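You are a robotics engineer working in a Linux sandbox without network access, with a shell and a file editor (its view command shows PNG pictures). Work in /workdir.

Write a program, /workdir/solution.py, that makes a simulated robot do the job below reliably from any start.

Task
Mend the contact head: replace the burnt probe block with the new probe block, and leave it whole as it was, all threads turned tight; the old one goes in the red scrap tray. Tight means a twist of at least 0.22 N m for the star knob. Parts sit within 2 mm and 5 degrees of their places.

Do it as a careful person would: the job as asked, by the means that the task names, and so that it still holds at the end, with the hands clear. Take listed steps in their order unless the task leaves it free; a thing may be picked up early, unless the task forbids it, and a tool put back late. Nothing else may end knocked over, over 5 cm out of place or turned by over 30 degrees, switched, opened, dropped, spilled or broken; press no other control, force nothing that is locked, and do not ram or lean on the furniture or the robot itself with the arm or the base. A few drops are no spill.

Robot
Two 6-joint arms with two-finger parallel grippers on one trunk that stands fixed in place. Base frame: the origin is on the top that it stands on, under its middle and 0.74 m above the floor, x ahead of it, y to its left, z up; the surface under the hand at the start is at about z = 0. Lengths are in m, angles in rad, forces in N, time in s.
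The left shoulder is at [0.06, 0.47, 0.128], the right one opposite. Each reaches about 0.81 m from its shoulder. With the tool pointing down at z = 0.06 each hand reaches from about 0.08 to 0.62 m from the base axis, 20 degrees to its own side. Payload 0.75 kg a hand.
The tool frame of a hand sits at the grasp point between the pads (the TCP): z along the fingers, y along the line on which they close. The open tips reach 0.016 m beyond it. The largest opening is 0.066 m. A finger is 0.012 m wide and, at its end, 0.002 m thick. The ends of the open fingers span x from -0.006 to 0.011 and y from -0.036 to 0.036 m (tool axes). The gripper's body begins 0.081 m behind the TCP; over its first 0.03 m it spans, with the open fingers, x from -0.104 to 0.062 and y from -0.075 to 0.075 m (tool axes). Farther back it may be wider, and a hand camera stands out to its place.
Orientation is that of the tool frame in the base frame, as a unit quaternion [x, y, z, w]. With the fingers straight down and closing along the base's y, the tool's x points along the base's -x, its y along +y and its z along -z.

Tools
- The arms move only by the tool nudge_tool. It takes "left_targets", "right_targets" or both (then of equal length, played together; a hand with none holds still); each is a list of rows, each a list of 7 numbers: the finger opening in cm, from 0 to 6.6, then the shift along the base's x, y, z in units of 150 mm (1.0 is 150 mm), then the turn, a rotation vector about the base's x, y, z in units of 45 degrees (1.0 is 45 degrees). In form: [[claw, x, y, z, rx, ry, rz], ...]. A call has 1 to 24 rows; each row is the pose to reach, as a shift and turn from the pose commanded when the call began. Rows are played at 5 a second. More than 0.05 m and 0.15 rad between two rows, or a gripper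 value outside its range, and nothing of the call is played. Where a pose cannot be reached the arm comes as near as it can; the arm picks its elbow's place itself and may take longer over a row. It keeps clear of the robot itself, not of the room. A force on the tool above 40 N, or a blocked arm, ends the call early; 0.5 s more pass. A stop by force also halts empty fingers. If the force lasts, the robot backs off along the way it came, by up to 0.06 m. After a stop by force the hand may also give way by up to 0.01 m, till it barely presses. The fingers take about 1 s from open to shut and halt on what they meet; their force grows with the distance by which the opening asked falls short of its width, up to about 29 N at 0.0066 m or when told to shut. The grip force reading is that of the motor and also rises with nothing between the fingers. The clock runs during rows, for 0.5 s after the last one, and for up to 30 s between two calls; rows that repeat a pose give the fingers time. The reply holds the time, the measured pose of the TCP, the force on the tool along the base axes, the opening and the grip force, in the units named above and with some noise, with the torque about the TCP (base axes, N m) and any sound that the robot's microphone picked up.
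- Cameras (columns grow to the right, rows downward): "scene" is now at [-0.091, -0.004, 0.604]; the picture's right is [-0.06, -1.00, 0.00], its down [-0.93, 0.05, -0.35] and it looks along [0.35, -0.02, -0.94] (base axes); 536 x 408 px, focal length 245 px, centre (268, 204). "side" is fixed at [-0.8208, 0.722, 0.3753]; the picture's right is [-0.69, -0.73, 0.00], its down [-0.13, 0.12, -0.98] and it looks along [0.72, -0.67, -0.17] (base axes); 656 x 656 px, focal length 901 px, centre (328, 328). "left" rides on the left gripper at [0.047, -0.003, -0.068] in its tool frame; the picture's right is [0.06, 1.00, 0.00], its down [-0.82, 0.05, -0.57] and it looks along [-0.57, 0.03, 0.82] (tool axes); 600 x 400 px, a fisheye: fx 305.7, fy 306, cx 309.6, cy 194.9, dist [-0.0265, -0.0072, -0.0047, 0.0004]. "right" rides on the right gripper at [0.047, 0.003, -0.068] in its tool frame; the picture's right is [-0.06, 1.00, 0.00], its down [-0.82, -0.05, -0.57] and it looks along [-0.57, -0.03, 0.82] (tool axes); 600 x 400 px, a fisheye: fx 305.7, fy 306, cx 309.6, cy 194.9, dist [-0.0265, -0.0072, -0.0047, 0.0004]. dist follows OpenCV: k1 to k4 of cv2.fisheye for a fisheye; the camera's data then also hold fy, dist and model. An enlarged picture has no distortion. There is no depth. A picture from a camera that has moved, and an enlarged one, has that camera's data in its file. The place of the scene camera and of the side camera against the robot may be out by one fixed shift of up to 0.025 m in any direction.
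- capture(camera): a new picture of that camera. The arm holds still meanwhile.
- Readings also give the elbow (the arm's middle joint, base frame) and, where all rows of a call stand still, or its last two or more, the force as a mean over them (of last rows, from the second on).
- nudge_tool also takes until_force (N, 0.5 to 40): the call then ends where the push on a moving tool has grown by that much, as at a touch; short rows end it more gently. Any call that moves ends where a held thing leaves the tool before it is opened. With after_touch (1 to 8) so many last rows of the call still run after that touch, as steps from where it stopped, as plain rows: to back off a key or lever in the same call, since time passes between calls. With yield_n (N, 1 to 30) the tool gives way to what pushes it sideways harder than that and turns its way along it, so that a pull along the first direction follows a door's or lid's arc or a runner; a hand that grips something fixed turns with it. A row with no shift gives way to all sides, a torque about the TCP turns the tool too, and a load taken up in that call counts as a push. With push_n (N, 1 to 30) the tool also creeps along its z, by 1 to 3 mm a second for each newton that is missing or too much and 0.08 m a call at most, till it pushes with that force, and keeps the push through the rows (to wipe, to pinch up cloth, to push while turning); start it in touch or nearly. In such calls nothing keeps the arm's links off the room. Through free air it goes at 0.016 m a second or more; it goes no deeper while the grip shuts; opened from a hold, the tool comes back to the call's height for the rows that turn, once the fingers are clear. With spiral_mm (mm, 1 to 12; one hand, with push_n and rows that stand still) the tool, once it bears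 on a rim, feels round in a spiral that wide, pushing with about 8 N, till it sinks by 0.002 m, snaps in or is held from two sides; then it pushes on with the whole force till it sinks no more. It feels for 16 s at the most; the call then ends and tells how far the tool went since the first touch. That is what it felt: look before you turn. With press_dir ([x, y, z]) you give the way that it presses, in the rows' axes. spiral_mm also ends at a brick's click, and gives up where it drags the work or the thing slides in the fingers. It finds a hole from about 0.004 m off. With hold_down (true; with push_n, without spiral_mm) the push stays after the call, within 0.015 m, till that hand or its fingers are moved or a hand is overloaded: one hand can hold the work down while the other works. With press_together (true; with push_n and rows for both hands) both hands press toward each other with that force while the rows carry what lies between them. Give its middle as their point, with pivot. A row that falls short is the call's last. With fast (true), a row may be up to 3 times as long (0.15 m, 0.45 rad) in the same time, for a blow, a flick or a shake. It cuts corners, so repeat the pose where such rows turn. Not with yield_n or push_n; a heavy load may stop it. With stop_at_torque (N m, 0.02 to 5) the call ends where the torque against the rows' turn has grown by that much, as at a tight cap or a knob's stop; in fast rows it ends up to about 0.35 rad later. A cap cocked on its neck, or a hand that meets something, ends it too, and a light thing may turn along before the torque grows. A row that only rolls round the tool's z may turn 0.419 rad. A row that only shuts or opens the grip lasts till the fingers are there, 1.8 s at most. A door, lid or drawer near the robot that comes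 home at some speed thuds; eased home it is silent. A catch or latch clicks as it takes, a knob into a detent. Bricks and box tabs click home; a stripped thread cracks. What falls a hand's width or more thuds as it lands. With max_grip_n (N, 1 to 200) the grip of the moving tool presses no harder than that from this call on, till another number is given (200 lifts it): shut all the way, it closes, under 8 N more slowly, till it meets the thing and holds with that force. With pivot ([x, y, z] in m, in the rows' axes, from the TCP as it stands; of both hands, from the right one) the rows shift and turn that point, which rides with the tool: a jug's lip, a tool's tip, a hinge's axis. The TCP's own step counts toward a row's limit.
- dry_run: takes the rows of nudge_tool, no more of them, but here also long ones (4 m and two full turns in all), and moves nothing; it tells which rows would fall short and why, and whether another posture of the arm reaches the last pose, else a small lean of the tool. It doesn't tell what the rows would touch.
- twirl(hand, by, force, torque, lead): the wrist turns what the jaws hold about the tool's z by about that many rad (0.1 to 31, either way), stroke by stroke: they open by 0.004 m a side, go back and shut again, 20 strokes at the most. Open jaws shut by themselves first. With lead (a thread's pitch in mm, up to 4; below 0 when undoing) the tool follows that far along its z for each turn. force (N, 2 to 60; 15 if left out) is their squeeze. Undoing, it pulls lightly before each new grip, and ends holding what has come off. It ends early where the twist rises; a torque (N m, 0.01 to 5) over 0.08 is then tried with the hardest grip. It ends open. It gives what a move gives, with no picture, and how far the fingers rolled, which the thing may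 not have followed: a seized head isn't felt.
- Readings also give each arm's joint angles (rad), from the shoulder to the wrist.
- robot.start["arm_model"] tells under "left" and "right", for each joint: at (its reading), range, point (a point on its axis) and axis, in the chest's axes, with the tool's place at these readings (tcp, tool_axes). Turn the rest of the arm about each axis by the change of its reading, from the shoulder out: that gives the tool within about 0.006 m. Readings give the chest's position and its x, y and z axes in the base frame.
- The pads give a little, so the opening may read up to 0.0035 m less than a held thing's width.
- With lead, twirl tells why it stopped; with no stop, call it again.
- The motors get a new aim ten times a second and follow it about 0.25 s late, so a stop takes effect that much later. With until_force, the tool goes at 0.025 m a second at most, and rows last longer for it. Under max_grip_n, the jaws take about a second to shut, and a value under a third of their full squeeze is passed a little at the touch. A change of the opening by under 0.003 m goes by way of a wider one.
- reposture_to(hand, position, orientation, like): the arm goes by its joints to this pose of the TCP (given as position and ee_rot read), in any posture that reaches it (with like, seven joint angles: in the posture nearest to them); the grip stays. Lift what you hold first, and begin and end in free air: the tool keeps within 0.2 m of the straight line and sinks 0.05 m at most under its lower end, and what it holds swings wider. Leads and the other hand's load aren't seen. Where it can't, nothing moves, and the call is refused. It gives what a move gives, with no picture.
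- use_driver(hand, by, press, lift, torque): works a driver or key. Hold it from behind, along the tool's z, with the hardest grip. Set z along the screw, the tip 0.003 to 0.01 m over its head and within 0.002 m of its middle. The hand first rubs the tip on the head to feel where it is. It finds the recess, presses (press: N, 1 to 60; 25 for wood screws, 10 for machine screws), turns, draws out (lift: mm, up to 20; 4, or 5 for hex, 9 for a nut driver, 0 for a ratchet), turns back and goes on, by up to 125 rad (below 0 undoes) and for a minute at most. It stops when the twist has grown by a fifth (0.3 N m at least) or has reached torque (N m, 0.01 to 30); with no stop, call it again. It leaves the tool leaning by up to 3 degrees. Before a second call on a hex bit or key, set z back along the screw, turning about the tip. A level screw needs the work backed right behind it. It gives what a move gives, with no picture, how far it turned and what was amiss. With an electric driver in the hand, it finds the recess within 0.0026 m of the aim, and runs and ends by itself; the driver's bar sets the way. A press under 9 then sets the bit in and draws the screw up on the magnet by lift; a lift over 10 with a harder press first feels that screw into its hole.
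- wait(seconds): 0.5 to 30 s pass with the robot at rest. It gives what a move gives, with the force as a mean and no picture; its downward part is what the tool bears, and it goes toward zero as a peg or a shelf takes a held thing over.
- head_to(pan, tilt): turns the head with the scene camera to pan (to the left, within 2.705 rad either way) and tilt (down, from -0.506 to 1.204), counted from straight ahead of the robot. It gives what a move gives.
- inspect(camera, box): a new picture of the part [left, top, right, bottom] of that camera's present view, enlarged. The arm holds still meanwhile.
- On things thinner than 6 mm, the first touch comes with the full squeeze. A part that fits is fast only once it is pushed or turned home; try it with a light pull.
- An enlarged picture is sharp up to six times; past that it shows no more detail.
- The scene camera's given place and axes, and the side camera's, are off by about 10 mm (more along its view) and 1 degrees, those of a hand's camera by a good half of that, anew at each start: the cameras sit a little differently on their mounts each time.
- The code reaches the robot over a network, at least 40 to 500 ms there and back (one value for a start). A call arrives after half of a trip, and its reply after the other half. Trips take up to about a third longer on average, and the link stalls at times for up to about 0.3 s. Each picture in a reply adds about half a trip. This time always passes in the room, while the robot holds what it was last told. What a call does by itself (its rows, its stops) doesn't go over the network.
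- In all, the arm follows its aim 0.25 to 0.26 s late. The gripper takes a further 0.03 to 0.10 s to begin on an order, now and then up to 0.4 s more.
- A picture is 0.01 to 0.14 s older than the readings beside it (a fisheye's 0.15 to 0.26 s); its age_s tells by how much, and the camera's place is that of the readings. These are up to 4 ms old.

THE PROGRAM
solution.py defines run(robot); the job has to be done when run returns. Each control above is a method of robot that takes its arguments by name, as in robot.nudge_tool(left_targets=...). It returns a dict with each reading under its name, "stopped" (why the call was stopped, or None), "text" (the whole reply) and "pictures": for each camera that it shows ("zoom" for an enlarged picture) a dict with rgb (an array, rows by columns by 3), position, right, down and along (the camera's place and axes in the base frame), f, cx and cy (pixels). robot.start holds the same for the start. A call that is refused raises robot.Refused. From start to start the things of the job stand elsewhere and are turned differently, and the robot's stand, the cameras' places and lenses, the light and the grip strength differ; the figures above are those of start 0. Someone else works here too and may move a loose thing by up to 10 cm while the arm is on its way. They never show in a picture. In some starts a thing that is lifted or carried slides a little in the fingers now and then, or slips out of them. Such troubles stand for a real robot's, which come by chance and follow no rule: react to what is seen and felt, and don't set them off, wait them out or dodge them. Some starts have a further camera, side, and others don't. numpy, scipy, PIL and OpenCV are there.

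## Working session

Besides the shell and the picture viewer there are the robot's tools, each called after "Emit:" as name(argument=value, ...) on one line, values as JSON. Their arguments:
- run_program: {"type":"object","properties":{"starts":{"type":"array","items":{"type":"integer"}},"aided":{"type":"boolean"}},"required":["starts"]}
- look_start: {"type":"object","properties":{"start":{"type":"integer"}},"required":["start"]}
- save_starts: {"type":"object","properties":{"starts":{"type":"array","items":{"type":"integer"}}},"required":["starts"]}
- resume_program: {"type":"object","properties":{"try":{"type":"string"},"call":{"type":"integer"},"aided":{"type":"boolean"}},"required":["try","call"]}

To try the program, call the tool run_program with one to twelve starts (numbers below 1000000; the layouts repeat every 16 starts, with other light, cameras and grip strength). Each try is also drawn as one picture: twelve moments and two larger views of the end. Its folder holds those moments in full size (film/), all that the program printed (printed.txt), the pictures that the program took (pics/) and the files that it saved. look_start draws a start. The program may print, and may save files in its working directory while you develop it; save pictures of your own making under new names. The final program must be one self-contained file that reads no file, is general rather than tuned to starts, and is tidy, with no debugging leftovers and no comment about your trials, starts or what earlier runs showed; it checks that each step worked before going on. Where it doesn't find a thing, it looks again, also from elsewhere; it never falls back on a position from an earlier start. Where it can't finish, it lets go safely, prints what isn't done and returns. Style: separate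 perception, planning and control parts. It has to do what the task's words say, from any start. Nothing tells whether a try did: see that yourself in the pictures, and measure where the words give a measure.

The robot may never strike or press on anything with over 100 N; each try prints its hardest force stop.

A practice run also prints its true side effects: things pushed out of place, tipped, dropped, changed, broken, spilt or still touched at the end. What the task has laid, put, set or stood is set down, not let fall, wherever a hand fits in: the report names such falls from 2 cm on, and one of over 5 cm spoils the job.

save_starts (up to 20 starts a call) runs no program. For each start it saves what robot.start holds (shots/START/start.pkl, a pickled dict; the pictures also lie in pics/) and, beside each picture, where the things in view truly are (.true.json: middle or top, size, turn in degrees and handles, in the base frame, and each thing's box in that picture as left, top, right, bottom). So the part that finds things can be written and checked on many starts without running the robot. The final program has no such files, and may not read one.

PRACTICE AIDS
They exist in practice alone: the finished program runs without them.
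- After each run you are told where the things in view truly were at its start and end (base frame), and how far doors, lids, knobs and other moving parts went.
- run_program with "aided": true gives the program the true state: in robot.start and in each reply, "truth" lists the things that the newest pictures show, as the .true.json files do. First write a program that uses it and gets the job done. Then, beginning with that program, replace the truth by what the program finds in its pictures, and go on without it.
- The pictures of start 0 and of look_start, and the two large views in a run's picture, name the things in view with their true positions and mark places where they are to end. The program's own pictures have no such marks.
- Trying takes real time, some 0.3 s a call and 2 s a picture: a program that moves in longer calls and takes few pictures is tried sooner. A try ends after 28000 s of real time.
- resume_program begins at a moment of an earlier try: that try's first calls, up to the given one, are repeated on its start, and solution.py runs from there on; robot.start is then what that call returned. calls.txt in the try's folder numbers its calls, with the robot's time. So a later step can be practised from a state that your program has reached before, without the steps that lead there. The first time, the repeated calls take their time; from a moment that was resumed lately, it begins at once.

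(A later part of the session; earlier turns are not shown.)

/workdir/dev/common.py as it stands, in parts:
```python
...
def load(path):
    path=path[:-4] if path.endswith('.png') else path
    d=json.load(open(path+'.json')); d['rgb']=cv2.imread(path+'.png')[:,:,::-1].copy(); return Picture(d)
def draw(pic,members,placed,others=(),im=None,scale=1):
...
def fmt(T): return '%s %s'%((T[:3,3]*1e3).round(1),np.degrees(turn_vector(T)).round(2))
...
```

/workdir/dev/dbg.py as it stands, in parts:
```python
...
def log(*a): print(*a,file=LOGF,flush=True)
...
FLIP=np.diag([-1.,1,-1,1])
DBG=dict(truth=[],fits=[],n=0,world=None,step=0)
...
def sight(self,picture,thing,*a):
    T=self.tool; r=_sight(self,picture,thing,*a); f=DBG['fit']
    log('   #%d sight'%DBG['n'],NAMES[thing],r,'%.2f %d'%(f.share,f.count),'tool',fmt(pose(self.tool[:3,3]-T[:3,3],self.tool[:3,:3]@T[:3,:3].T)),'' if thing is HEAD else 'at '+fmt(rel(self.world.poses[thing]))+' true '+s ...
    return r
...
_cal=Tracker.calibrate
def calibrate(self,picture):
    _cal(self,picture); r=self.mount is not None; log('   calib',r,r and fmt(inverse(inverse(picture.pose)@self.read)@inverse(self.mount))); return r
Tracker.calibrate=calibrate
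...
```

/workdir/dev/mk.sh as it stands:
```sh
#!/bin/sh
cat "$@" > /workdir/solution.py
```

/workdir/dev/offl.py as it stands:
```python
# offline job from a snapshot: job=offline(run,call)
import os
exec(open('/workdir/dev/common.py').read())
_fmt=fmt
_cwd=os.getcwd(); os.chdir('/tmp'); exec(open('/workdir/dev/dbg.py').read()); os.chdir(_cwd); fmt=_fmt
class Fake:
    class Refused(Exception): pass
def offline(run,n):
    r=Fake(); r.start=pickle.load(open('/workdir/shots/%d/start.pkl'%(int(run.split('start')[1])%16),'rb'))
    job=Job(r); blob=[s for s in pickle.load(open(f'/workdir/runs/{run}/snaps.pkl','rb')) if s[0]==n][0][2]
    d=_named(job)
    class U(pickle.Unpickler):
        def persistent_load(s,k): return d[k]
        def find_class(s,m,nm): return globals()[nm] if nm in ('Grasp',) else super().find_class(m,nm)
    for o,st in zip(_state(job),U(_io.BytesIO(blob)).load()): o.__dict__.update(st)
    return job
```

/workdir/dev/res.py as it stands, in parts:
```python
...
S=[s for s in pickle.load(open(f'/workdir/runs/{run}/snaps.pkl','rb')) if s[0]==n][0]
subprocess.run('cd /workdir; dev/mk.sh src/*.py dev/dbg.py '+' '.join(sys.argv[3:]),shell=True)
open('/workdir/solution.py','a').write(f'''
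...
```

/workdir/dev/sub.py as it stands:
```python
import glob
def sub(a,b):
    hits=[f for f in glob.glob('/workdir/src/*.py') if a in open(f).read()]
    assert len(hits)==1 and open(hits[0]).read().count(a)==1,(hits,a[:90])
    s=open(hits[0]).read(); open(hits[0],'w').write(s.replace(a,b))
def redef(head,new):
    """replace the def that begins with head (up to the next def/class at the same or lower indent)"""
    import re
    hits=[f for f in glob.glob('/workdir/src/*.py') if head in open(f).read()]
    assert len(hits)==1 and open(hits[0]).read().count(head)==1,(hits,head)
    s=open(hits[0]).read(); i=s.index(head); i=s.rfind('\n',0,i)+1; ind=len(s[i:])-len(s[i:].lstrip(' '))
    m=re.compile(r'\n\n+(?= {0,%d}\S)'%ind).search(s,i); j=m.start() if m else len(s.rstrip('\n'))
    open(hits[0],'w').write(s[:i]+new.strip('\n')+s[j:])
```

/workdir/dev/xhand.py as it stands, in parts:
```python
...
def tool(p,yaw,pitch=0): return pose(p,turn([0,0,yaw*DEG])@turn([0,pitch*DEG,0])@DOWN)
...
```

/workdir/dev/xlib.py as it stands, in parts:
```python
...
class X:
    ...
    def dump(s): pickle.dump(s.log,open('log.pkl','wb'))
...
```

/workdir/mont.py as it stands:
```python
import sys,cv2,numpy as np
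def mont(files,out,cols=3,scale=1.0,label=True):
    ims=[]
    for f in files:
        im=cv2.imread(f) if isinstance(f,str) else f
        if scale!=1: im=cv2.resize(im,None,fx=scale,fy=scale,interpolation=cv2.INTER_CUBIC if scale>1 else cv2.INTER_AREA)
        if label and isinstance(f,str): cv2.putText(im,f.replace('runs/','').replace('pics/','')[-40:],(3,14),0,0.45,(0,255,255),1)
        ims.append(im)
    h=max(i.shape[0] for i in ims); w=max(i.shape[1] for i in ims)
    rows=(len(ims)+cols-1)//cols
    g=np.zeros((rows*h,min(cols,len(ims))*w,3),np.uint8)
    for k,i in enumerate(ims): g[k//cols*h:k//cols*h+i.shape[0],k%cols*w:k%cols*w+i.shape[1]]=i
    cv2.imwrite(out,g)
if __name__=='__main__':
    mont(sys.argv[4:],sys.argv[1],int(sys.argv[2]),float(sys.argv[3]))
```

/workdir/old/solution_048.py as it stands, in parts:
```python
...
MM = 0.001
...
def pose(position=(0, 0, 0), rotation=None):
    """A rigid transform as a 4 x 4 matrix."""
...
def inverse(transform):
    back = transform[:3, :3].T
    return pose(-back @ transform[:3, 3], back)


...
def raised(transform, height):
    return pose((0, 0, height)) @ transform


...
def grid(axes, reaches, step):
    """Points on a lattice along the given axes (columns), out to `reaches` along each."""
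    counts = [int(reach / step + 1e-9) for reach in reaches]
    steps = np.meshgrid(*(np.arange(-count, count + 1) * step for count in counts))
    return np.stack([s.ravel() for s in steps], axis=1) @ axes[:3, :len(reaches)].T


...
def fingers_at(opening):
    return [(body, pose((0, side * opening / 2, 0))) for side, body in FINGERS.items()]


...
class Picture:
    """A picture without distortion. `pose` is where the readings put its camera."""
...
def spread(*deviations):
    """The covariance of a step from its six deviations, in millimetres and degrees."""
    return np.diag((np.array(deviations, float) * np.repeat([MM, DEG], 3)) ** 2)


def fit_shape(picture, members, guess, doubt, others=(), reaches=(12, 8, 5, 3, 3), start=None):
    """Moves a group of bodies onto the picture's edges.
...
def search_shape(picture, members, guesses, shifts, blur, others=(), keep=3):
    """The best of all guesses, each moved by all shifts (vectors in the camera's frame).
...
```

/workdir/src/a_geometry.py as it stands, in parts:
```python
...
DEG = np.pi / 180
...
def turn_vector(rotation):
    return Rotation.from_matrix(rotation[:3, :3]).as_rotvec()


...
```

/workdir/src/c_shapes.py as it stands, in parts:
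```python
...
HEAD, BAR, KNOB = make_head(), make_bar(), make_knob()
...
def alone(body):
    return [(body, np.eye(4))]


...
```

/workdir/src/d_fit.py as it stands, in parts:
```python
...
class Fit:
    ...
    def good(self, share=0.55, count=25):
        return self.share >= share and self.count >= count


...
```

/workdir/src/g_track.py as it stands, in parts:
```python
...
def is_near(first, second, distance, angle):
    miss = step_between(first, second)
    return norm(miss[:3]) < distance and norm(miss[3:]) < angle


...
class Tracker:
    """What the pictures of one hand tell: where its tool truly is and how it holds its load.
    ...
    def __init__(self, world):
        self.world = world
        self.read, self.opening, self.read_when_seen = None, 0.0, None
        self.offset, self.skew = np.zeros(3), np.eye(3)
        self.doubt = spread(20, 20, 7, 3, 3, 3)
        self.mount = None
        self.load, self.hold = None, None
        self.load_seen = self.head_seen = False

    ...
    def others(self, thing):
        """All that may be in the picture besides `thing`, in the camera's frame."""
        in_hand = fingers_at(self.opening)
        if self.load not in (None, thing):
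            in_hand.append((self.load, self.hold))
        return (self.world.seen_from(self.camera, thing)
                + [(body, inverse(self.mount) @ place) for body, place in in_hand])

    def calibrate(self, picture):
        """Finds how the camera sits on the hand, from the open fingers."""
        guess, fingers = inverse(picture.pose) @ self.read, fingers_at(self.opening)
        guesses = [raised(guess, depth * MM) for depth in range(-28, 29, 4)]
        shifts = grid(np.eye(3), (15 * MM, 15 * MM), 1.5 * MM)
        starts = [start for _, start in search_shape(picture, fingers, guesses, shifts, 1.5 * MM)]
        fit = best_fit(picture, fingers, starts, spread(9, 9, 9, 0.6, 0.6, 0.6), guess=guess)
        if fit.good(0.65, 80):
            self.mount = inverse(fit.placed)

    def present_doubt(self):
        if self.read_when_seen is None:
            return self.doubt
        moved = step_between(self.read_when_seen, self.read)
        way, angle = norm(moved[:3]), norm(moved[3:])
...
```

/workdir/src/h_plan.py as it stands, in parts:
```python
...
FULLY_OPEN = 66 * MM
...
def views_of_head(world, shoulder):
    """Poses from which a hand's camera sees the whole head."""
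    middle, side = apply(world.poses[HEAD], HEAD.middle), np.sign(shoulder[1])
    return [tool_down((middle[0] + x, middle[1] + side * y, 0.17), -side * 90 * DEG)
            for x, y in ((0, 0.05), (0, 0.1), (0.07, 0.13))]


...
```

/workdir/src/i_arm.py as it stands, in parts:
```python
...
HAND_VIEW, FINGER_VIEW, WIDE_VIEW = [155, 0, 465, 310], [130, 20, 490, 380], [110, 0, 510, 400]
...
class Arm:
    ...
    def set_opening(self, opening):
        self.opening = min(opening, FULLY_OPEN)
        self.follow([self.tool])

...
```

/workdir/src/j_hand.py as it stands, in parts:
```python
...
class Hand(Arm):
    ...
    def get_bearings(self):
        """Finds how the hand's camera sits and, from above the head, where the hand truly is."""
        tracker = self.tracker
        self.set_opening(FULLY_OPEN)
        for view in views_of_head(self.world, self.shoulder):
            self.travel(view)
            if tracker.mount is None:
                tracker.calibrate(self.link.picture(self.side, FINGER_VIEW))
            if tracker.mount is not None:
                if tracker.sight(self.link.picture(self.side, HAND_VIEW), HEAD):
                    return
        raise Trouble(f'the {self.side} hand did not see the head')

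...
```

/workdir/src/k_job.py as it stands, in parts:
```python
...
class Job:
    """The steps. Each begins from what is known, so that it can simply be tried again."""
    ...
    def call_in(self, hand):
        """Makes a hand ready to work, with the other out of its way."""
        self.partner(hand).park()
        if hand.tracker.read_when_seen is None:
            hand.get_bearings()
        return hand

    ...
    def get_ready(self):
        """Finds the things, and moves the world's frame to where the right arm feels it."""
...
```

Emit:
resume_program(try="048_start30008", call=4, aided=true)

```text
start 30008: the program ran to its end; ended at 437 s after 447 calls; force stops 0; side effects: none; picture: runs/051_start30008/film.png
truly, at the start (base frame, m): new probe block middle [0.103, -0.296, 0.017], turned -143.0 degrees; clamp bar middle [0.18, -0.077, 0.054], turned -90.0 degrees; star knob middle [0.18, -0.074, 0.073], turned -90.0 degrees; burnt probe block middle [0.18, -0.022, 0.051], turned -90.0 degrees; scrap tray top [0.175, 0.2, 0.004], turned -90.0 degrees; leaflet middle [0.475, -0.08, 0.133], turned -83.0 degrees; red scrap tray middle [0.175, 0.2, 0.018], turned -90.0 degrees
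truly, at the end (base frame, m): new probe block middle [0.18, -0.022, 0.051], turned -90.0 degrees; clamp bar middle [0.18, -0.077, 0.054], turned -90.0 degrees; star knob middle [0.297, -0.104, 0.013], turned 151.0 degrees; burnt probe block middle [0.176, 0.201, 0.021], turned -89.0 degrees; scrap tray top [0.175, 0.2, 0.004], turned -90.0 degrees; red scrap tray middle [0.175, 0.2, 0.018], turned -90.0 degrees; leaflet middle [0.475, -0.08, 0.133], turned -83.0 degrees
cut short by dev limit
```

```bash
cd /workdir && cp old/solution_048.py solution.py; grep -n "calib\|recognise" runs/051_start30008/log.txt | cut -c1-200; sed -n '/>> get_bearings/,+16p' runs/051_start30008/log.txt | head -16 | cut -c1-200; awk '/>> put_on new/,/>> put_on clamp/' runs/051_start30008/log.txt | cut -c1-220 | head -32
```

```text
3:   #6 recognise leaflet 0.96 173 mid [487. -71. 137.] y7 t1 true None
4:   #7 recognise contact head 0.95 592 mid [207. -40.  34.] y0 t0 true None
6:   #9 recognise scrap tray 1.00 207 mid [191. 213.  10.] y0 t0 true [175. 200.  18.] y0 t0
8:   #11 recognise new probe block 0.98 333 mid [ 114. -286.   14.] y-53 t1 true [ 103. -296.   17.] y-53 t0
11:   calib True [-1.5 -7.6 -4. ] [-0.1 -0.3  0.3]
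135:   calib True [-1.   4.6 13.7] [-0.1 -0.1  0.3]
#11 >> get_bearings t=8 real=16
#15 travel [ 16.2 -24.8 170.6] [ 0.1  0.1 90.7] F[ 0.7 -2.3 -0.4] w65.9 g0
   calib True [-1.5 -7.6 -4. ] [-0.1 -0.3  0.3]
   #17 sight head True 0.84 328 tool [16.9 13.  -0.8] [-1.5 -3.2 -2.7] 
#17 SNAP step 1
#17 >> take_off star knob t=17 real=25
#17 >> undo t=17 real=25
#20 travel [  1.2   1.9 125.4] [-0.1 -0.5 90.1] F[ 0.   0.1 -0.3] w48.0 g0 true [180. -74.  73.] y0 t0
   #21 sight head True 0.99 333 tool [ 0.4 -0.7  2.7] [-0.2 -0.4  0.4] 
   #21 sight knob True 0.93 113 tool [ 0.  0. -0.] [ 0.  0. -0.] at [-0.  -0.  60.2] [ 0. -0.  0.] true [180. -74.  73.] y0 t0
   #25 sight head True 0.99 297 tool [-2.9  0.4 -3.2] [0.2 0.6 0.7] 
   #25 sight knob True 0.95 78 tool [0. 0. 0.] [ 0. -0.  0.] at [-0.  -0.1 60.1] [-0.1  0.   0.3] true [180. -74.  73.] y0 t0
#30 shut_on [ 0.8 -0.2 85.3] [ -0.3   0.1 -29.4] F[0.  2.2 0.1] w29.9 g32 true [180. -74.  73.] y0 t0
#32 stroke=-0.0393 [-0.4  0.6 86.3] [ 2.9  0.9 90.4] F[ 0.9  0.6 -1.1] w48.4 g0 true [180. -74.  73.] y119 t0
#37 shut_on [ 0.3  0.3 86.7] [ -0.    0.1 -29.9] F[-1.2  1.8  4.9] w30.4 g32 true [180. -74.  73.] y119 t0
#39 stroke=-0.067 [-0.  -0.6 86.5] [ 2.9  1.1 90. ] F[-0.9  0.2  0.1] w48.3 g0 true [180. -74.  73.] y-120 t0
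#337 >> put_on new probe block t=350 real=429
#340 travel [ 65.4 475.5 282.2] [-0.5 -0.4  0.4] F[-1.4 -0.4 -2.3] w61.4 g0 true [ 103. -296.   17.] y-53 t0
#340 >> pick new probe block t=354 real=432
#344 travel [ -71.9 -221.9   85. ] [ 0.7 -0.1 36.4] F[-0.2  0.4  1.2] w60.2 g0 true [ 103. -296.   17.] y-53 t0
   #345 sight new True 0.96 313 tool [ 1.7 -1.   3.7] [ 0.9 -0.5  0. ] at [ -79.2 -221.5    0. ] [ -0.   -0.  -53.6] true [ 103. -296.   17.] y-53 t0
#346 >> reach_round new probe block t=358 real=438
   #348 sight new True 0.96 347 tool [-0.5  0.3 -0.8] [0.4 0.1 0.1] at [ -77.8 -222.6    0. ] [ -0.   -0.  -54.3] true [ 103. -296.   17.] y-53 t0
#352 advance=0 [ -74.1 -220.    29.2] [-0.2  0.6 35.6] F[-0.5 -0.2  1.4] w60.2 g0 true [ 103. -296.   17.] y-53 t0
   ADV 7.0 9 False [(0.0, 1.3), (6.8, 1.1), (7.0, 2.6), (7.0, 1.5), (4.3, 1.4)]
   #353 sight new True 0.94 336 tool [-0.1 -0.1 -0.4] [0. 0. 0.] at [ -77.4 -222.4    0. ] [ -0.   -0.  -54.6] true [ 103. -296.   17.] y-53 t0
#356 shut_on [ -73.7 -219.2   29.5] [-0.1 -0.1 35.6] F[-0.1  0.7  1.8] w39.4 g32 true [ 103. -295.   17.] y-54 t0
#360 draw_up=1 [ -74.2 -219.2   50.5] [-0.1 -0.1 35.6] F[-0.3 -0.9 -1.4] w39.4 g32 | load [ -78.1 -274.   -13. ] [ -0.1  -0.1 -54.4] true [ 103. -295.   38.] y-54 t0
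   #361 load True 0.91 324 change [0.1 0.4 0.3] [ 0.2 -0.1 -0.4]
#361 >> insert t=369 real=454
#364 travel [  0.   57.5 116.9] [ 1.3  1.5 90. ] F[-0.5 -3.2 -1.2] w39.4 g32 | load [-0.8  1.  53.8] [-0.   1.6 -0.3] true [178. -20. 103.] y0 t1
   #365 load True 0.83 272 change [-0. -0. -0.] [-0.   0.1  0.1]
   #365 sight head True 0.99 137 tool [-1.6  1.  -1.9] [-0.6 -0.6 -0.5] 
   #369 load True 0.82 285 change [ 0.  -0.   0.1] [ 0. -0. -0.]
   #369 sight head True 0.96 104 tool [0.4 0.4 0.7] [ 0.2 -0.2  0.2] 
   #373 load True 0.80 281 change [-0.  0. -0.] [-0.  0. -0.]
   #373 sight head True 0.96 100 tool [-1.3  0.4  0. ] [ 0.2  0.3 -0. ] 
#383 advance=1 [-0.2 56.3 63.4] [ 0.1 -0.1 90.4] F[-0.5 -1.  11. ] w39.4 g32 | load [-0.1 -0.1  0.3] [ 0.2 -0.1  0.1] true [180. -22.  51.] y0 t0
   ADV 2.0 8 True [(0.0, -0.3), (1.6, -0.1), (1.2, -0.5), (2.2, 1.1), (1.9, 0.7), (1.5, 0.7), (1.7, 2.5), (1.6, -0.2), (3.8, 0.2), (0.2, 4.5), (0.0, 11.0)]
   #384 load True 0.87 285 change [ 0.   0.1 -0.1] [ 0.1 -0.  -0. ]
   #384 sight head True 0.97 90 tool [ 0.3 -0.1 -0.1] [-0.1 -0.1  0.2] 
#384 >> release t=387 real=482
#390 withdraw [ 0.1 58.8 97.3] [ 0.3 -0.4 90.6] F[ 0.8  0.4 -2.1] w61.3 g0 true [180. -22.  51.] y0 t0
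   #391 sight head True 0.98 279 tool [ 0.4  0.  -0.9] [ 0.1  0.  -0.3] 
   #391 sight new True 0.93 332 tool [-0.1  0.  -0.1] [ 0.  -0.1 -0. ] at [ 0.2 51.9 34.2] [ 0.1 -0.   0.3] true [180. -22.  51.] y0 t0
#391 SNAP step 5
#391 >> put_on clamp bar t=392 real=489
```

```bash
cd /workdir && cat > solution.py <<'E'
import pickle
def run(robot):
    s=robot.start
    for k in ('right_position','right_ee_rot','right_ft_force','right_gripper_width'): print(k,s.get(k))
    P=[robot.inspect(camera='right',box=[130, 20, 490, 380])['pictures']['zoom'] for _ in range(16 if s['right_gripper_width']>0.06 else 1)]
    pickle.dump(({k:v for k,v in s.items() if k!='pictures'},P),open('state.pkl','wb'))
E
```

```text
(no output)
```

Emit:
resume_program(try="048_start30008", call=15)

```text
start 30008: the program ran to its end; ended at 21 s after 16 calls; force stops 0; side effects: none; picture: runs/052_start30008/film.png
truly, at the start (base frame, m): new probe block middle [0.103, -0.296, 0.017], turned -143.0 degrees; clamp bar middle [0.18, -0.077, 0.054], turned -90.0 degrees; star knob middle [0.18, -0.074, 0.073], turned -90.0 degrees; burnt probe block middle [0.18, -0.022, 0.051], turned -90.0 degrees; scrap tray top [0.175, 0.2, 0.004], turned -90.0 degrees; leaflet middle [0.475, -0.08, 0.133], turned -83.0 degrees; red scrap tray middle [0.175, 0.2, 0.018], turned -90.0 degrees
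truly, at the end (base frame, m): new probe block middle [0.103, -0.296, 0.017], turned -143.0 degrees; clamp bar middle [0.18, -0.077, 0.054], turned -90.0 degrees; star knob middle [0.18, -0.074, 0.073], turned -90.0 degrees; burnt probe block middle [0.18, -0.022, 0.051], turned -90.0 degrees; scrap tray top [0.175, 0.2, 0.004], turned -90.0 degrees; leaflet middle [0.475, -0.08, 0.133], turned -83.0 degrees; red scrap tray middle [0.175, 0.2, 0.018], turned -90.0 degrees
right_position [0.2072, -0.0887, 0.1699]
right_ee_rot [0.71, -0.704, 0.002, -0.001]
right_ft_force [-1.1, -2.0, -1.5]
right_gripper_width 0.0659
```

Emit:
resume_program(try="048_start30008", call=24)

```text
start 30008: the program ran to its end; ended at 26 s after 1 calls; force stops 0; side effects: none; picture: runs/053_start30008/film.png
truly, at the start (base frame, m): new probe block middle [0.103, -0.296, 0.017], turned -143.0 degrees; clamp bar middle [0.18, -0.077, 0.054], turned -90.0 degrees; star knob middle [0.18, -0.074, 0.073], turned -90.0 degrees; burnt probe block middle [0.18, -0.022, 0.051], turned -90.0 degrees; scrap tray top [0.175, 0.2, 0.004], turned -90.0 degrees; leaflet middle [0.475, -0.08, 0.133], turned -83.0 degrees; red scrap tray middle [0.175, 0.2, 0.018], turned -90.0 degrees
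truly, at the end (base frame, m): new probe block middle [0.103, -0.296, 0.017], turned -143.0 degrees; clamp bar middle [0.18, -0.077, 0.054], turned -90.0 degrees; star knob middle [0.18, -0.074, 0.073], turned -90.0 degrees; burnt probe block middle [0.18, -0.022, 0.051], turned -90.0 degrees; scrap tray top [0.175, 0.2, 0.004], turned -90.0 degrees; red scrap tray middle [0.175, 0.2, 0.018], turned -90.0 degrees; leaflet middle [0.475, -0.08, 0.133], turned -83.0 degrees
right_position [0.1784, -0.0739, 0.079]
right_ee_rot [0.728, -0.685, -0.029, 0.006]
right_ft_force [0.3, 0.9, 0.3]
right_gripper_width 0.0479
```

Emit:
resume_program(try="049_start30008", call=24)

```text
start 30008: the program ran to its end; ended at 22 s after 1 calls; force stops 0; side effects: none; picture: runs/054_start30008/film.png
truly, at the start (base frame, m): new probe block middle [0.103, -0.296, 0.017], turned -143.0 degrees; clamp bar middle [0.18, -0.077, 0.054], turned -90.0 degrees; star knob middle [0.18, -0.074, 0.073], turned -90.0 degrees; burnt probe block middle [0.18, -0.022, 0.051], turned -90.0 degrees; scrap tray top [0.175, 0.2, 0.004], turned -90.0 degrees; leaflet middle [0.475, -0.08, 0.133], turned -83.0 degrees; red scrap tray middle [0.175, 0.2, 0.018], turned -90.0 degrees
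truly, at the end (base frame, m): new probe block middle [0.103, -0.296, 0.017], turned -143.0 degrees; clamp bar middle [0.18, -0.077, 0.054], turned -90.0 degrees; star knob middle [0.18, -0.074, 0.073], turned -90.0 degrees; burnt probe block middle [0.18, -0.022, 0.051], turned -90.0 degrees; scrap tray top [0.175, 0.2, 0.004], turned -90.0 degrees; red scrap tray middle [0.175, 0.2, 0.018], turned -90.0 degrees; leaflet middle [0.475, -0.08, 0.133], turned -83.0 degrees
right_position [0.1747, -0.0758, 0.087]
right_ee_rot [0.719, -0.695, -0.031, 0.013]
right_ft_force [-0.1, 0.3, 1.4]
right_gripper_width 0.0482
```

```bash
cd /workdir && cp old/solution_048.py solution.py; sed -n 18,28p runs/049_start30008/calls.txt | tr '\n' ';'; echo; sed -n 18,28p runs/048_start30008/calls.txt | tr '\n' ';'; echo; cat > dev/cal1.py <<'E'
exec(open('/workdir/dev/common.py').read())
s,P=pickle.load(open('/workdir/runs/052_start30008/state.pkl','rb'))
read=pose(s['right_position'],Rotation.from_quat(s['right_ee_rot']).as_matrix())
for k,p in enumerate(P):
    picture=Picture(p); op=s['right_gripper_width']+(k%4-1.5)*0.2e-3*(k>0)
    guess, fingers = inverse(picture.pose) @ read, fingers_at(op)
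    guesses = [raised(guess, depth * MM) for depth in range(-28, 29, 4)]
    shifts = grid(np.eye(3), (15 * MM, 15 * MM), 1.5 * MM)
    found=search_shape(picture, fingers, guesses, shifts, 1.5 * MM)
    out=[]
    for sc,st in found:
        f=fit_shape(picture,fingers,guess,spread(9, 9, 9, 0.6, 0.6, 0.6),(),start=st)
        out.append('%.2f %s sh%.2f n%d m%.1f'%(sc,((inverse(guess)@f.placed)[:3,3]*1e3).round(1),f.share,f.count,f.merit))
    print(k,' | '.join(out))
E
python3 dev/cal1.py
```

```text
18 19.3 s nudge_tool;19 19.4 s dry_run;20 20.5 s nudge_tool;21 20.6 s inspect;22 21.5 s nudge_tool;23 22.3 s nudge_tool;24 22.3 s inspect;25 26.2 s nudge_tool;26 27.0 s nudge_tool;27 27.8 s nudge_tool;28 28.6 s nudge_tool;
18 21.8 s nudge_tool;19 21.8 s dry_run;20 23.0 s nudge_tool;21 23.8 s nudge_tool;22 23.8 s inspect;23 24.8 s nudge_tool;24 25.6 s nudge_tool;25 25.7 s inspect;26 28.8 s nudge_tool;27 29.6 s nudge_tool;28 30.8 s nudge_tool;
0 0.46 [-1.8 -7.6 -3.9] sh0.87 n160 m105.2 | 0.46 [-1.8 -7.6 -3.9] sh0.87 n160 m105.2 | 0.40 [-1.8 -7.6 -3.9] sh0.87 n160 m105.2
1 0.47 [-2.  -7.7 -4.1] sh0.87 n160 m105.2 | 0.45 [-2.  -7.7 -4.1] sh0.87 n160 m105.2 | 0.39 [-2.  -7.7 -4.1] sh0.87 n160 m105.2
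2 0.49 [-2.1 -7.7 -3.8] sh0.88 n161 m107.9 | 0.45 [-2.1 -7.7 -3.8] sh0.88 n161 m107.9 | 0.42 [-2.1 -7.7 -3.8] sh0.88 n161 m107.9
3 0.49 [-2.3 -7.8 -3.5] sh0.88 n161 m107.9 | 0.44 [-2.3 -7.8 -3.5] sh0.88 n161 m107.9 | 0.41 [-2.3 -7.8 -3.5] sh0.88 n161 m107.9
4 0.48 [-2.  -7.6 -4.5] sh0.88 n161 m107.9 | 0.46 [-2.  -7.6 -4.5] sh0.88 n161 m107.9 | 0.40 [-2.  -7.6 -4.5] sh0.88 n161 m107.9
5 0.48 [-2.1 -7.7 -4.2] sh0.88 n161 m107.9 | 0.46 [-2.1 -7.7 -4.2] sh0.88 n161 m107.9 | 0.40 [-2.1 -7.7 -4.2] sh0.88 n161 m107.9
6 0.49 [-2.3 -7.7 -3.9] sh0.88 n162 m110.6 | 0.46 [-2.3 -7.7 -3.9] sh0.88 n162 m110.6 | 0.41 [-2.3 -7.7 -3.9] sh0.88 n162 m110.6
7 0.50 [-2.4 -7.8 -3.6] sh0.88 n162 m110.6 | 0.46 [-2.4 -7.8 -3.6] sh0.88 n162 m110.6 | 0.42 [-2.4 -7.8 -3.6] sh0.88 n162 m110.6
8 0.48 [-2.  -7.6 -4.5] sh0.88 n161 m107.9 | 0.46 [-2.  -7.6 -4.5] sh0.88 n161 m107.9 | 0.40 [-2.  -7.6 -4.5] sh0.88 n161 m107.9
9 0.48 [-2.1 -7.7 -4.2] sh0.88 n162 m110.6 | 0.46 [-2.1 -7.7 -4.2] sh0.88 n162 m110.6 | 0.39 [-2.1 -7.7 -4.2] sh0.88 n162 m110.6
10 0.49 [-2.3 -7.7 -3.9] sh0.88 n161 m107.9 | 0.45 [-2.3 -7.7 -3.9] sh0.88 n161 m107.9 | 0.40 [-2.3 -7.7 -3.9] sh0.88 n161 m107.9
11 0.50 [-2.4 -7.8 -3.6] sh0.88 n161 m107.9 | 0.46 [-2.4 -7.8 -3.6] sh0.88 n161 m107.9 | 0.41 [-2.4 -7.8 -3.6] sh0.88 n161 m107.9
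12 0.49 [-2.1 -7.6 -4.5] sh0.88 n161 m107.9 | 0.48 [-2.1 -7.6 -4.5] sh0.88 n161 m107.9 | 0.41 [-2.1 -7.6 -4.5] sh0.88 n161 m107.9
13 0.49 [-2.2 -7.7 -4.2] sh0.88 n161 m107.9 | 0.47 [-2.2 -7.7 -4.2] sh0.88 n161 m107.9 | 0.40 [-2.2 -7.7 -4.2] sh0.88 n161 m107.9
14 0.50 [-2.4 -7.8 -3.9] sh0.88 n162 m110.6 | 0.48 [-2.4 -7.8 -3.9] sh0.88 n162 m110.6 | 0.41 [-2.4 -7.8 -3.9] sh0.88 n162 m110.6
15 0.50 [-2.5 -7.9 -3.6] sh0.88 n162 m110.6 | 0.46 [-2.5 -7.9 -3.6] sh0.88 n162 m110.6 | 0.40 [-2.5 -7.9 -3.6] sh0.88 n162 m110.6
```

```bash
cd /workdir && cat > dev/cal2.py <<'E'
exec(open('/workdir/dev/offl.py').read())
job=offline('051_start30008',17); t=job.right.tracker; w=job.world
print('head',fmt(w.poses[HEAD]),'offset',t.offset,np.degrees(turn_vector(t.skew)))
import copy
ims=[]
for run in sys.argv[1:]:
    s,P=pickle.load(open(f'/workdir/runs/{run}/state.pkl','rb'))
    p=P[0] if isinstance(P,list) else P['pictures']['zoom']
    u=copy.copy(t); u.read=pose(s['right_position'],Rotation.from_quat(s['right_ee_rot']).as_matrix()); u.opening=s['right_gripper_width']
    pic=Picture(p); print(run,'prior',fmt(inverse(w.poses[HEAD])@u.tool@FLIP))
    ok=u.sight(pic,HEAD); f=DBG['fit']
    print('   ',ok,'%.2f'%f.share,f.count,'tool in head frame',fmt(inverse(w.poses[HEAD])@u.tool@FLIP))
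    im=draw(pic,alone(HEAD),f.placed,u.others(HEAD)); draw(pic,fingers_at(u.opening),inverse(u.mount),(),im); ims.append(im)
mont(ims,'/tmp/m.png',len(ims),1)
E
python3 dev/cal2.py 052_start30008 053_start30008 054_start30008
```

```text
head [173.8 -76.2   0. ] [-0.    0.   -0.09] offset [ 0.      0.     -0.0008] [-1.5067 -3.1526 -2.6613]
052_start30008 prior [ 33.4 -12.4 169.1] [-3.9  -1.39 87.89]
    True 0.96 387 tool in head frame [ 32.5 -13.2 169. ] [-4.32 -1.4  87.9 ]
053_start30008 prior [ 4.6  2.3 78.2] [ 0.01 -0.5  90.93]
    True 0.98 228 tool in head frame [ 2.2  1.9 77.7] [ 0.01 -0.28 92.01]
054_start30008 prior [ 0.9  0.4 86.2] [ 0.3   0.33 89.37]
    True 0.98 247 tool in head frame [-1.3 -0.1 86.4] [ 0.18  0.41 90.39]
```

View /tmp/m.png

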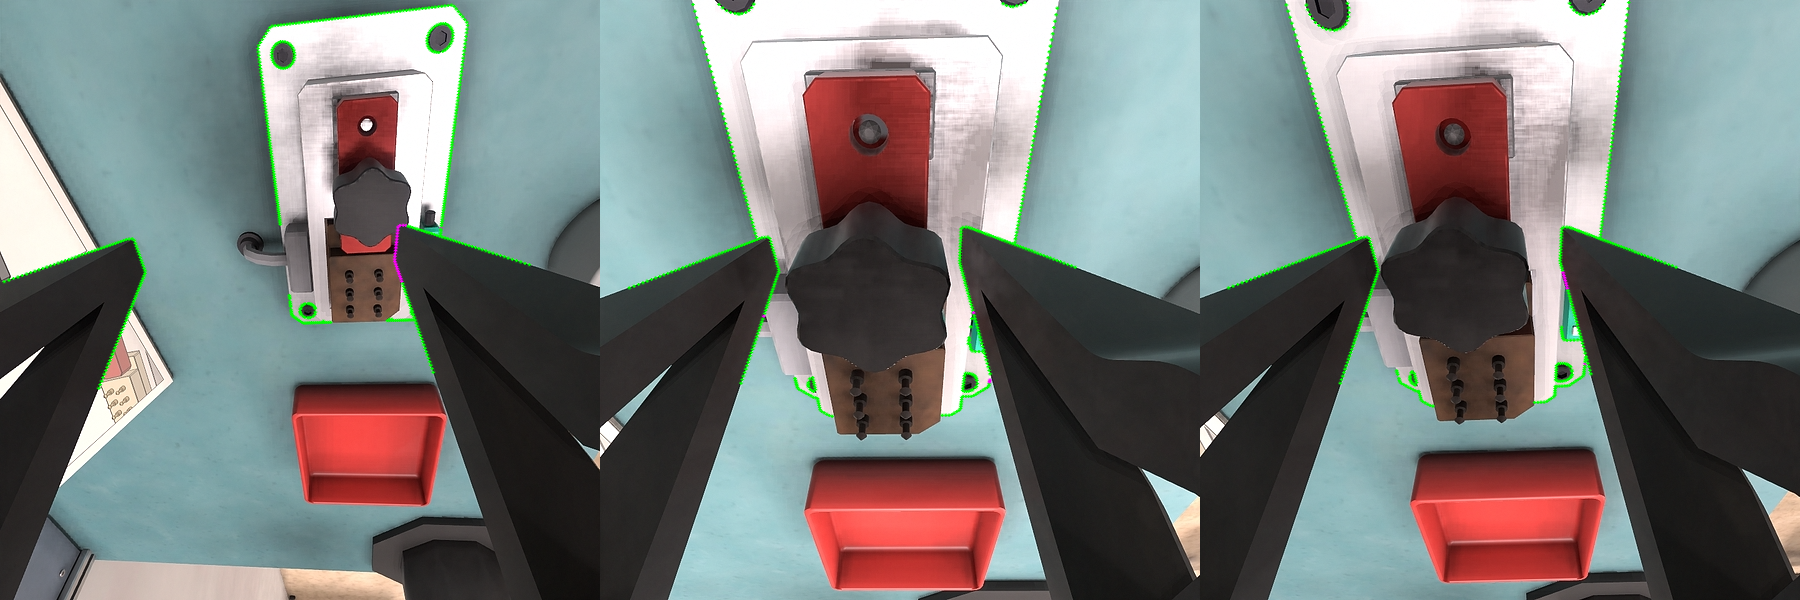

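```bash
cd /workdir && cat src/d_fit.py; grep -n "FINGER" -A3 src/c_shapes.py | head -50; nproc; cat > dev/cal3.py <<'E'
exec(open('/workdir/dev/common.py').read())
s,P=pickle.load(open('/workdir/runs/052_start30008/state.pkl','rb'))
rng=np.random.default_rng(0); R=[]
for k in range(160):
    p=dict(P[k%16]); t=Tracker(None)
    t.read=pose(s['right_position']+rng.normal(0,1e-4,3),Rotation.from_quat(s['right_ee_rot']+rng.normal(0,5e-4,4)).as_matrix()); t.opening=0.066+rng.normal(0,2.5e-4)
    pic=Picture(p); t.calibrate(pic)
    R.append(np.full(3,np.nan) if t.mount is None else (inverse(inverse(pic.pose)@t.read)@inverse(t.mount))[:3,3]*1e3)
R=np.array(R); print(np.nanmedian(R,0),np.nanmin(R,0),np.nanmax(R,0),np.isnan(R[:,0]).sum())
E
python3 dev/cal3.py
```

```text
# ======================================================================================
# Perception: fitting shapes to a picture
# ======================================================================================

class Picture:
    """A picture without distortion. `pose` is where the readings put its camera."""

    def __init__(self, data):
        self.rgb = np.asarray(data['rgb'])
        self.smooth = cv2.GaussianBlur(self.rgb.astype(np.float32), (0, 0), 0.7)
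        self.focal = float(data['f'])
        self.centre = np.array([data['cx'], data['cy']], float) - 0.5
        axes = np.array([data['right'], data['down'], data['along']], float).T
        self.pose = pose(data['position'], Rotation.from_matrix(axes).as_matrix())

    def project(self, points):
        points = np.asarray(points, float)
        return self.focal * points[..., :2] / np.maximum(points[..., 2:], 1e-3) + self.centre

    def rays(self, pixels):
        flat = (np.asarray(pixels, float) - self.centre) / self.focal
        return np.concatenate([flat, np.ones_like(flat[..., :1])], axis=-1)

    def holds(self, pixels, margin=2):
        size = np.array(self.rgb.shape[1::-1])
        return np.all((pixels >= margin) & (pixels <= size - 1 - margin), axis=-1)

    def colours(self, pixels):
        """The colours at a two-dimensional array of pixels."""
        return cv2.remap(self.smooth, pixels.astype(np.float32), None, cv2.INTER_LINEAR,
                         borderMode=cv2.BORDER_REPLICATE)


def cast_into(scene, rays):
    """Depth and stuff along camera rays; `scene` lists (body, pose in the camera's frame)."""
    nearness, stuff = np.zeros(len(rays)), np.full(len(rays), BENCH)
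    units = rays / np.linalg.norm(rays, axis=1, keepdims=True)
    for body, placed in scene:
        middle, back = apply(placed, body.middle), inverse(placed)
        some = np.flatnonzero(middle @ middle - (units @ middle) ** 2 < body.radius ** 2)
        if len(some):
            body_nearness, body_stuff = body.cast(back[:3, 3], rays[some] @ back[:3, :3].T)
            first = body_nearness > nearness[some]
            nearness[some[first]], stuff[some[first]] = body_nearness[first], body_stuff[first]
    return np.divide(1, nearness, out=np.full(len(rays), np.inf), where=nearness > 0), stuff


def tones(colours):
    """Brightness and two hues on a log scale: their steps don't depend on the light."""
    red, green, blue = np.moveaxis(np.log(np.asarray(colours, np.float32) + 12), -1, 0)
    return np.stack([0.2 * (red + green + blue), 1.3 * (red - green),
                     0.75 * (red + green) - 1.5 * blue], axis=-1)


STUFF_TONES = tones(list(COLOURS.values()))
# In shade, or seen at a slant, a stuff loses some of its own colour and takes on the bench's.
SHADED_TONES = tones([own * np.array(list(COLOURS.values())) + tint * np.array(COLOURS['bench'])
                      for own, tint in ((1, 0), (0.57, 0.07), (0.25, 0.13), (0.35, 0.25))])


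class Outline:
    """The visible points of some bodies at which one stuff borders on another, none twice.

    `members` lists (body, pose in the group's frame), `placed` is the group's pose in
    the camera's frame and `others` lists what else is in view.
    """

    def __init__(self, picture, members, placed, others=()):
        self.picture = picture
        eye = inverse(placed)[:3, 3]
        points, directions = [], []
        for body, inner in members:
            sight = body.points - apply(inverse(inner), eye)
            keep = ((sight * body.left).sum(1) > 0) != ((sight * body.right).sum(1) > 0)
            points.append(apply(inner, body.points[keep]))
            directions.append(body.directions[keep] @ inner[:3, :3].T)
        points, directions = np.vstack(points), np.vstack(directions)
        seen = apply(placed, points)
        pixels = picture.project(seen)
        along = picture.project(apply(placed, points + 0.1 * MM * directions)) - pixels
        length = np.linalg.norm(along, axis=1)
        keep = picture.holds(pixels) & (seen[:, 2] > 0.02)
        keep &= length > 0.025 * MM * picture.focal / np.maximum(seen[:, 2], 0.02)
        points, seen, pixels = points[keep], seen[keep], pixels[keep]
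        normals = along[keep] @ [[0, 1], [-1, 0]] / length[keep, None]

        scene = [(body, placed @ inner) for body, inner in members] + list(others)
        sides = np.vstack([pixels + k * normals for k in (-2, 2, 0)])
        depth, stuff = (a.reshape(3, -1) for a in cast_into(scene, picture.rays(sides)))
        contrast = STUFF_TONES[stuff[1]] - STUFF_TONES[stuff[0]]
        strength = np.linalg.norm(contrast, axis=1)
        keep = (depth[2] > seen[:, 2] - 0.8 * MM) & (strength > 0.3) & (stuff != HIDDEN).all(0)
        cells = pixels[keep] // 2 @ [1, 10000]
        keep = np.flatnonzero(keep)[np.sort(np.unique(cells, return_index=True)[1])]
        self.points, self.normals = points[keep], normals[keep]
        self.stuffs = stuff[:2, keep].T
        self.contrast, self.strength = contrast[keep] / strength[keep, None], strength[keep]

    def pixels(self, placed):
        return self.picture.project(apply(placed, self.points))

    def slopes(self, placed):
        """How far each point moves across its edge, in pixels, for a step of the pose."""
        seen = apply(placed, self.points)
        flat = (self.normals * seen[:, :2]).sum(1) / seen[:, 2]
        across = np.c_[self.normals, -flat] * (self.picture.focal / seen[:, 2:])
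        across = across @ placed[:3, :3]
        return np.c_[across, np.cross(self.points, across)]

    def profiles(self, placed, reach):
        """Across each point, within `reach` pixels: the colours, and how like its edge they are."""
        offsets = np.arange(-reach - 3, reach + 4)
        line = self.pixels(placed)[:, None] + offsets[None, :, None] * self.normals[:, None]
        along = (self.normals @ [[0, 1], [-1, 0]])[:, None]
        colours = sum(self.picture.colours(line + k * along) for k in (-1, 0, 1)) / 3
        tone = tones(colours)
        change = (tone[:, 4:] + tone[:, 3:-1] - tone[:, 1:-3] - tone[:, :-4]) / 2
        size = (change * self.contrast[:, None]).sum(2)
        agreement = np.clip(size / (np.linalg.norm(change, axis=2) + 1e-6), 0, 1)
        likeness = np.maximum(size, 0) * agreement / np.minimum(self.strength, 0.8)[:, None]
        return colours, likeness[:, 1:-1] * self.picture.holds(line[:, 3:-3], 0)

    def find(self, placed, reach):
        """The offset in pixels from each point to its edge in the picture, and a weight."""
        colours, likeness = self.profiles(placed, reach)
        rows = np.arange(len(likeness))
        nearness = 1 - 0.5 * (np.arange(-reach, reach + 1) / (reach + 1)) ** 2
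        best = (likeness * nearness).argmax(1)
        window = colours[rows[:, None], best[:, None] + np.arange(7)]
        jump = window[:, 5:].mean(1) - window[:, :2].mean(1)
        rise = np.maximum((np.diff(window, axis=1) * jump[:, None]).sum(2), 0) ** 2 + 1e-9
        offset = best - reach + (rise * (np.arange(6) - 2.5)).sum(1) / rise.sum(1)
        return offset, np.clip((likeness[rows, best] - 0.08) / 0.3, 0, 1)


class Fit:
    """A fitted pose in the camera's frame, with the share and count of points that agree."""

    def __init__(self, placed, share=0.0, count=0, information=None):
        self.placed, self.share, self.count = placed, share, count
        self.information = np.zeros((6, 6)) if information is None else information

    @property
    def merit(self):
        return self.share ** 3 * self.count

    def good(self, share=0.55, count=25):
        return self.share >= share and self.count >= count


def spread(*deviations):
    """The covariance of a step from its six deviations, in millimetres and degrees."""
    return np.diag((np.array(deviations, float) * np.repeat([MM, DEG], 3)) ** 2)


def fit_shape(picture, members, guess, doubt, others=(), reaches=(12, 8, 5, 3, 3), start=None):
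    """Moves a group of bodies onto the picture's edges.

    `doubt` is the covariance of a step from `guess`; the fit begins at `start`.
    """
    placed = guess if start is None else start
    prior = np.linalg.inv(doubt)
    for reach in reaches:
        outline = Outline(picture, members, placed, others)
        if len(outline.points) < 12:
            return Fit(placed)
        offset, trust = outline.find(placed, reach)
        slopes, pull = outline.slopes(placed), step_between(placed, guess)
        step = np.zeros(6)
        for width in reach * np.geomspace(1.5, 0.4, 6):
            weight = trust * np.maximum(1 - ((offset - slopes @ step) / width) ** 2, 0) ** 2
            weight = weight / (0.7 * reach) ** 2
            information = slopes.T @ (slopes * weight[:, None])
            step = np.linalg.solve(information + prior, slopes.T @ (weight * offset) + prior @ pull)
        placed = stepped(placed, step)
    slack = np.clip(0.35 * MM * picture.focal / apply(placed, outline.points)[:, 2], 1.5, 2.5)
    agree = (np.abs(offset - slopes @ step) < slack) & (trust > 0.2)
    return Fit(placed, agree.mean(), int(agree.sum()), information)
25:PAD, FINGER_TIP = np.array([4, 0, 9]) * MM, 16 * MM
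26-TRAY_FLOOR = 4 * MM
27-
28-
--
145:FINGERS = {side: make_finger(side) for side in (-1, 1)}
146-
147-
148-def alone(body):
--
153:    return [(body, pose((0, side * opening / 2, 0))) for side, body in FINGERS.items()]
154-
155-
156-def gripper_points(opening):
2
[-2.2489 -7.7263 -3.8503] [-2.9201 -8.0196 -5.3985] [-1.5402 -7.3948 -2.8538] 0
```

```bash
cd /workdir && cat > dev/cal4.py <<'E'
exec(open('/workdir/dev/common.py').read())
s,P=pickle.load(open('/workdir/runs/052_start30008/state.pkl','rb'))
read=pose(s['right_position'],Rotation.from_quat(s['right_ee_rot']).as_matrix())
for k in (0,5):
    picture=Picture(P[k]); guess, fingers = inverse(picture.pose) @ read, fingers_at(0.066)
    guesses = [raised(guess, depth * MM) for depth in range(-28, 29, 4)]
    shifts = grid(np.eye(3), (15 * MM, 15 * MM), 1.5 * MM)
    for sc,st in search_shape(picture, fingers, guesses, shifts, 1.5 * MM,keep=10):
        f=fit_shape(picture,fingers,guess,spread(9, 9, 9, 0.6, 0.6, 0.6),(),start=st)
        print(k,'score %.2f start %s -> %s share %.2f n %d merit %.1f'%(sc,((inverse(guess)@st)[:3,3]*1e3).round(1),fmt(inverse(guess)@f.placed),f.share,f.count,f.merit))
E
python3 dev/cal4.py
```

```text
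0 score 0.47 start [-3.2 -7.7 -2.6] -> [-1.9 -7.6 -3.7] [ 0.05 -0.25  0.16] share 0.87 n 160 merit 105.2
0 score 0.45 start [-0.9 -7.6 -5.9] -> [-1.9 -7.6 -3.7] [ 0.05 -0.25  0.16] share 0.87 n 160 merit 105.2
0 score 0.40 start [-4.2 -9.3  1.5] -> [-1.9 -7.6 -3.7] [ 0.05 -0.25  0.16] share 0.87 n 160 merit 105.2
0 score 0.37 start [  0.1  -6.  -10. ] -> [-1.9 -7.6 -3.7] [ 0.05 -0.25  0.16] share 0.87 n 160 merit 105.2
0 score 0.36 start [ -5.2 -10.8   5.6] -> [-1.9 -7.6 -3.7] [ 0.05 -0.25  0.16] share 0.87 n 160 merit 105.2
0 score 0.34 start [ -9.5 -15.6  12.2] -> [-1.9 -7.6 -3.7] [ 0.05 -0.25  0.16] share 0.87 n 160 merit 105.2
0 score 0.34 start [  1.   -4.4 -14.1] -> [  0.7  -4.2 -11.3] [-0.44  0.01  1.44] share 0.88 n 158 merit 106.9
0 score 0.33 start [ -8.5 -14.1   8. ] -> [-1.9 -7.6 -3.7] [ 0.05 -0.25  0.16] share 0.87 n 160 merit 105.2
0 score 0.31 start [-11.8 -15.8  15.4] -> [-1.9 -7.6 -3.7] [ 0.05 -0.25  0.16] share 0.87 n 160 merit 105.2
0 score 0.28 start [  4.4  -1.2 -16.5] -> [  1.1  -4.8 -10.2] [-0.1  -0.17  0.1 ] share 0.58 n 104 merit 20.1
5 score 0.49 start [-3.2 -7.7 -2.6] -> [-2.2 -7.7 -3.9] [ 0.05 -0.29  0.14] share 0.88 n 161 merit 107.9
5 score 0.46 start [-2.2 -7.6 -6.7] -> [-2.2 -7.7 -3.9] [ 0.05 -0.29  0.14] share 0.88 n 161 merit 107.9
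5 score 0.41 start [-4.2 -9.3  1.5] -> [-2.2 -7.7 -3.9] [ 0.05 -0.29  0.14] share 0.88 n 161 merit 107.9
5 score 0.36 start [  0.1  -6.  -10. ] -> [-2.2 -7.7 -3.9] [ 0.05 -0.29  0.14] share 0.88 n 161 merit 107.9
5 score 0.35 start [ -5.2 -10.8   5.6] -> [-2.2 -7.7 -3.9] [ 0.05 -0.29  0.14] share 0.88 n 161 merit 107.9
5 score 0.33 start [ -8.6 -14.    8. ] -> [-2.2 -7.7 -3.9] [ 0.05 -0.29  0.14] share 0.88 n 161 merit 107.9
5 score 0.33 start [ -9.5 -15.6  12.2] -> [-2.2 -7.7 -3.9] [ 0.05 -0.29  0.14] share 0.88 n 161 merit 107.9
5 score 0.33 start [  1.1  -4.4 -14.1] -> [  0.3  -4.3 -11.4] [-0.43 -0.02  1.43] share 0.89 n 160 merit 112.4
5 score 0.31 start [-11.8 -15.8  15.4] -> [-2.2 -7.7 -3.9] [ 0.05 -0.29  0.14] share 0.88 n 161 merit 107.9
5 score 0.29 start [-6.7 -6.4  4.8] -> [-2.2 -7.7 -3.9] [ 0.05 -0.29  0.14] share 0.88 n 161 merit 107.9
```

```bash
cd /workdir && python3 - <<'E'
exec(open('/workdir/dev/sub.py').read())
sub('''        self.mount = None
''','''        self.mount, self.finger_fits = None, []
''')
sub('''        """Finds how the camera sits on the hand, from the open fingers."""
''','''        """Finds how the camera sits on the hand, from the open fingers.

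        Dark things behind them can mislead, so two pictures from different places must agree.
        """
''')
sub('''        if fit.good(0.65, 80):
            self.mount = inverse(fit.placed)
''','''        if fit.good(0.65, 80):
            self.finger_fits.append(fit)
            alike = [each for each in self.finger_fits
                     if is_near(each.placed, fit.placed, 3 * MM, 1.5 * DEG)]
            if len(alike) > 1:
                self.mount = inverse(max(alike, key=lambda each: each.merit).placed)
''')
sub('''        self.set_opening(FULLY_OPEN)
        for view in views_of_head(self.world, self.shoulder):
''','''        self.set_opening(FULLY_OPEN)
        if not tracker.finger_fits:
            tracker.calibrate(self.link.picture(self.side, FINGER_VIEW))
        for view in views_of_head(self.world, self.shoulder):
''')
s=open('dev/dbg.py').read()
s=s.replace("""    _cal(self,picture); r=self.mount is not None; log('   calib',r,r and fmt(inverse(inverse(picture.pose)@self.read)@inverse(self.mount))); return r""",
"""    n=len(self.finger_fits); _cal(self,picture); r=self.mount is not None; f=self.finger_fits[-1] if len(self.finger_fits)>n else None
    log('   calib',r,f and '%s %.2f %d'%(fmt(inverse(inverse(picture.pose)@self.read)@f.placed),f.share,f.count),'w%.1f'%(self.opening*1e3)); return r""")
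open('dev/dbg.py','w').write(s)
E
grep -n "def is_near" -A4 src/*.py
cat > dev/bear.py <<'E'

# ---- dev only: bearings alone
def run(robot):
    job=Job(robot); job.get_ready(); job.call_in(job.left)
E
dev/mk.sh src/*.py dev/dbg.py dev/bear.py; python3 -m py_compile solution.py
```

```text
src/g_track.py:20:def is_near(first, second, distance, angle):
src/g_track.py-21-    miss = step_between(first, second)
src/g_track.py-22-    return norm(miss[:3]) < distance and norm(miss[3:]) < angle
src/g_track.py-23-
src/g_track.py-24-
```

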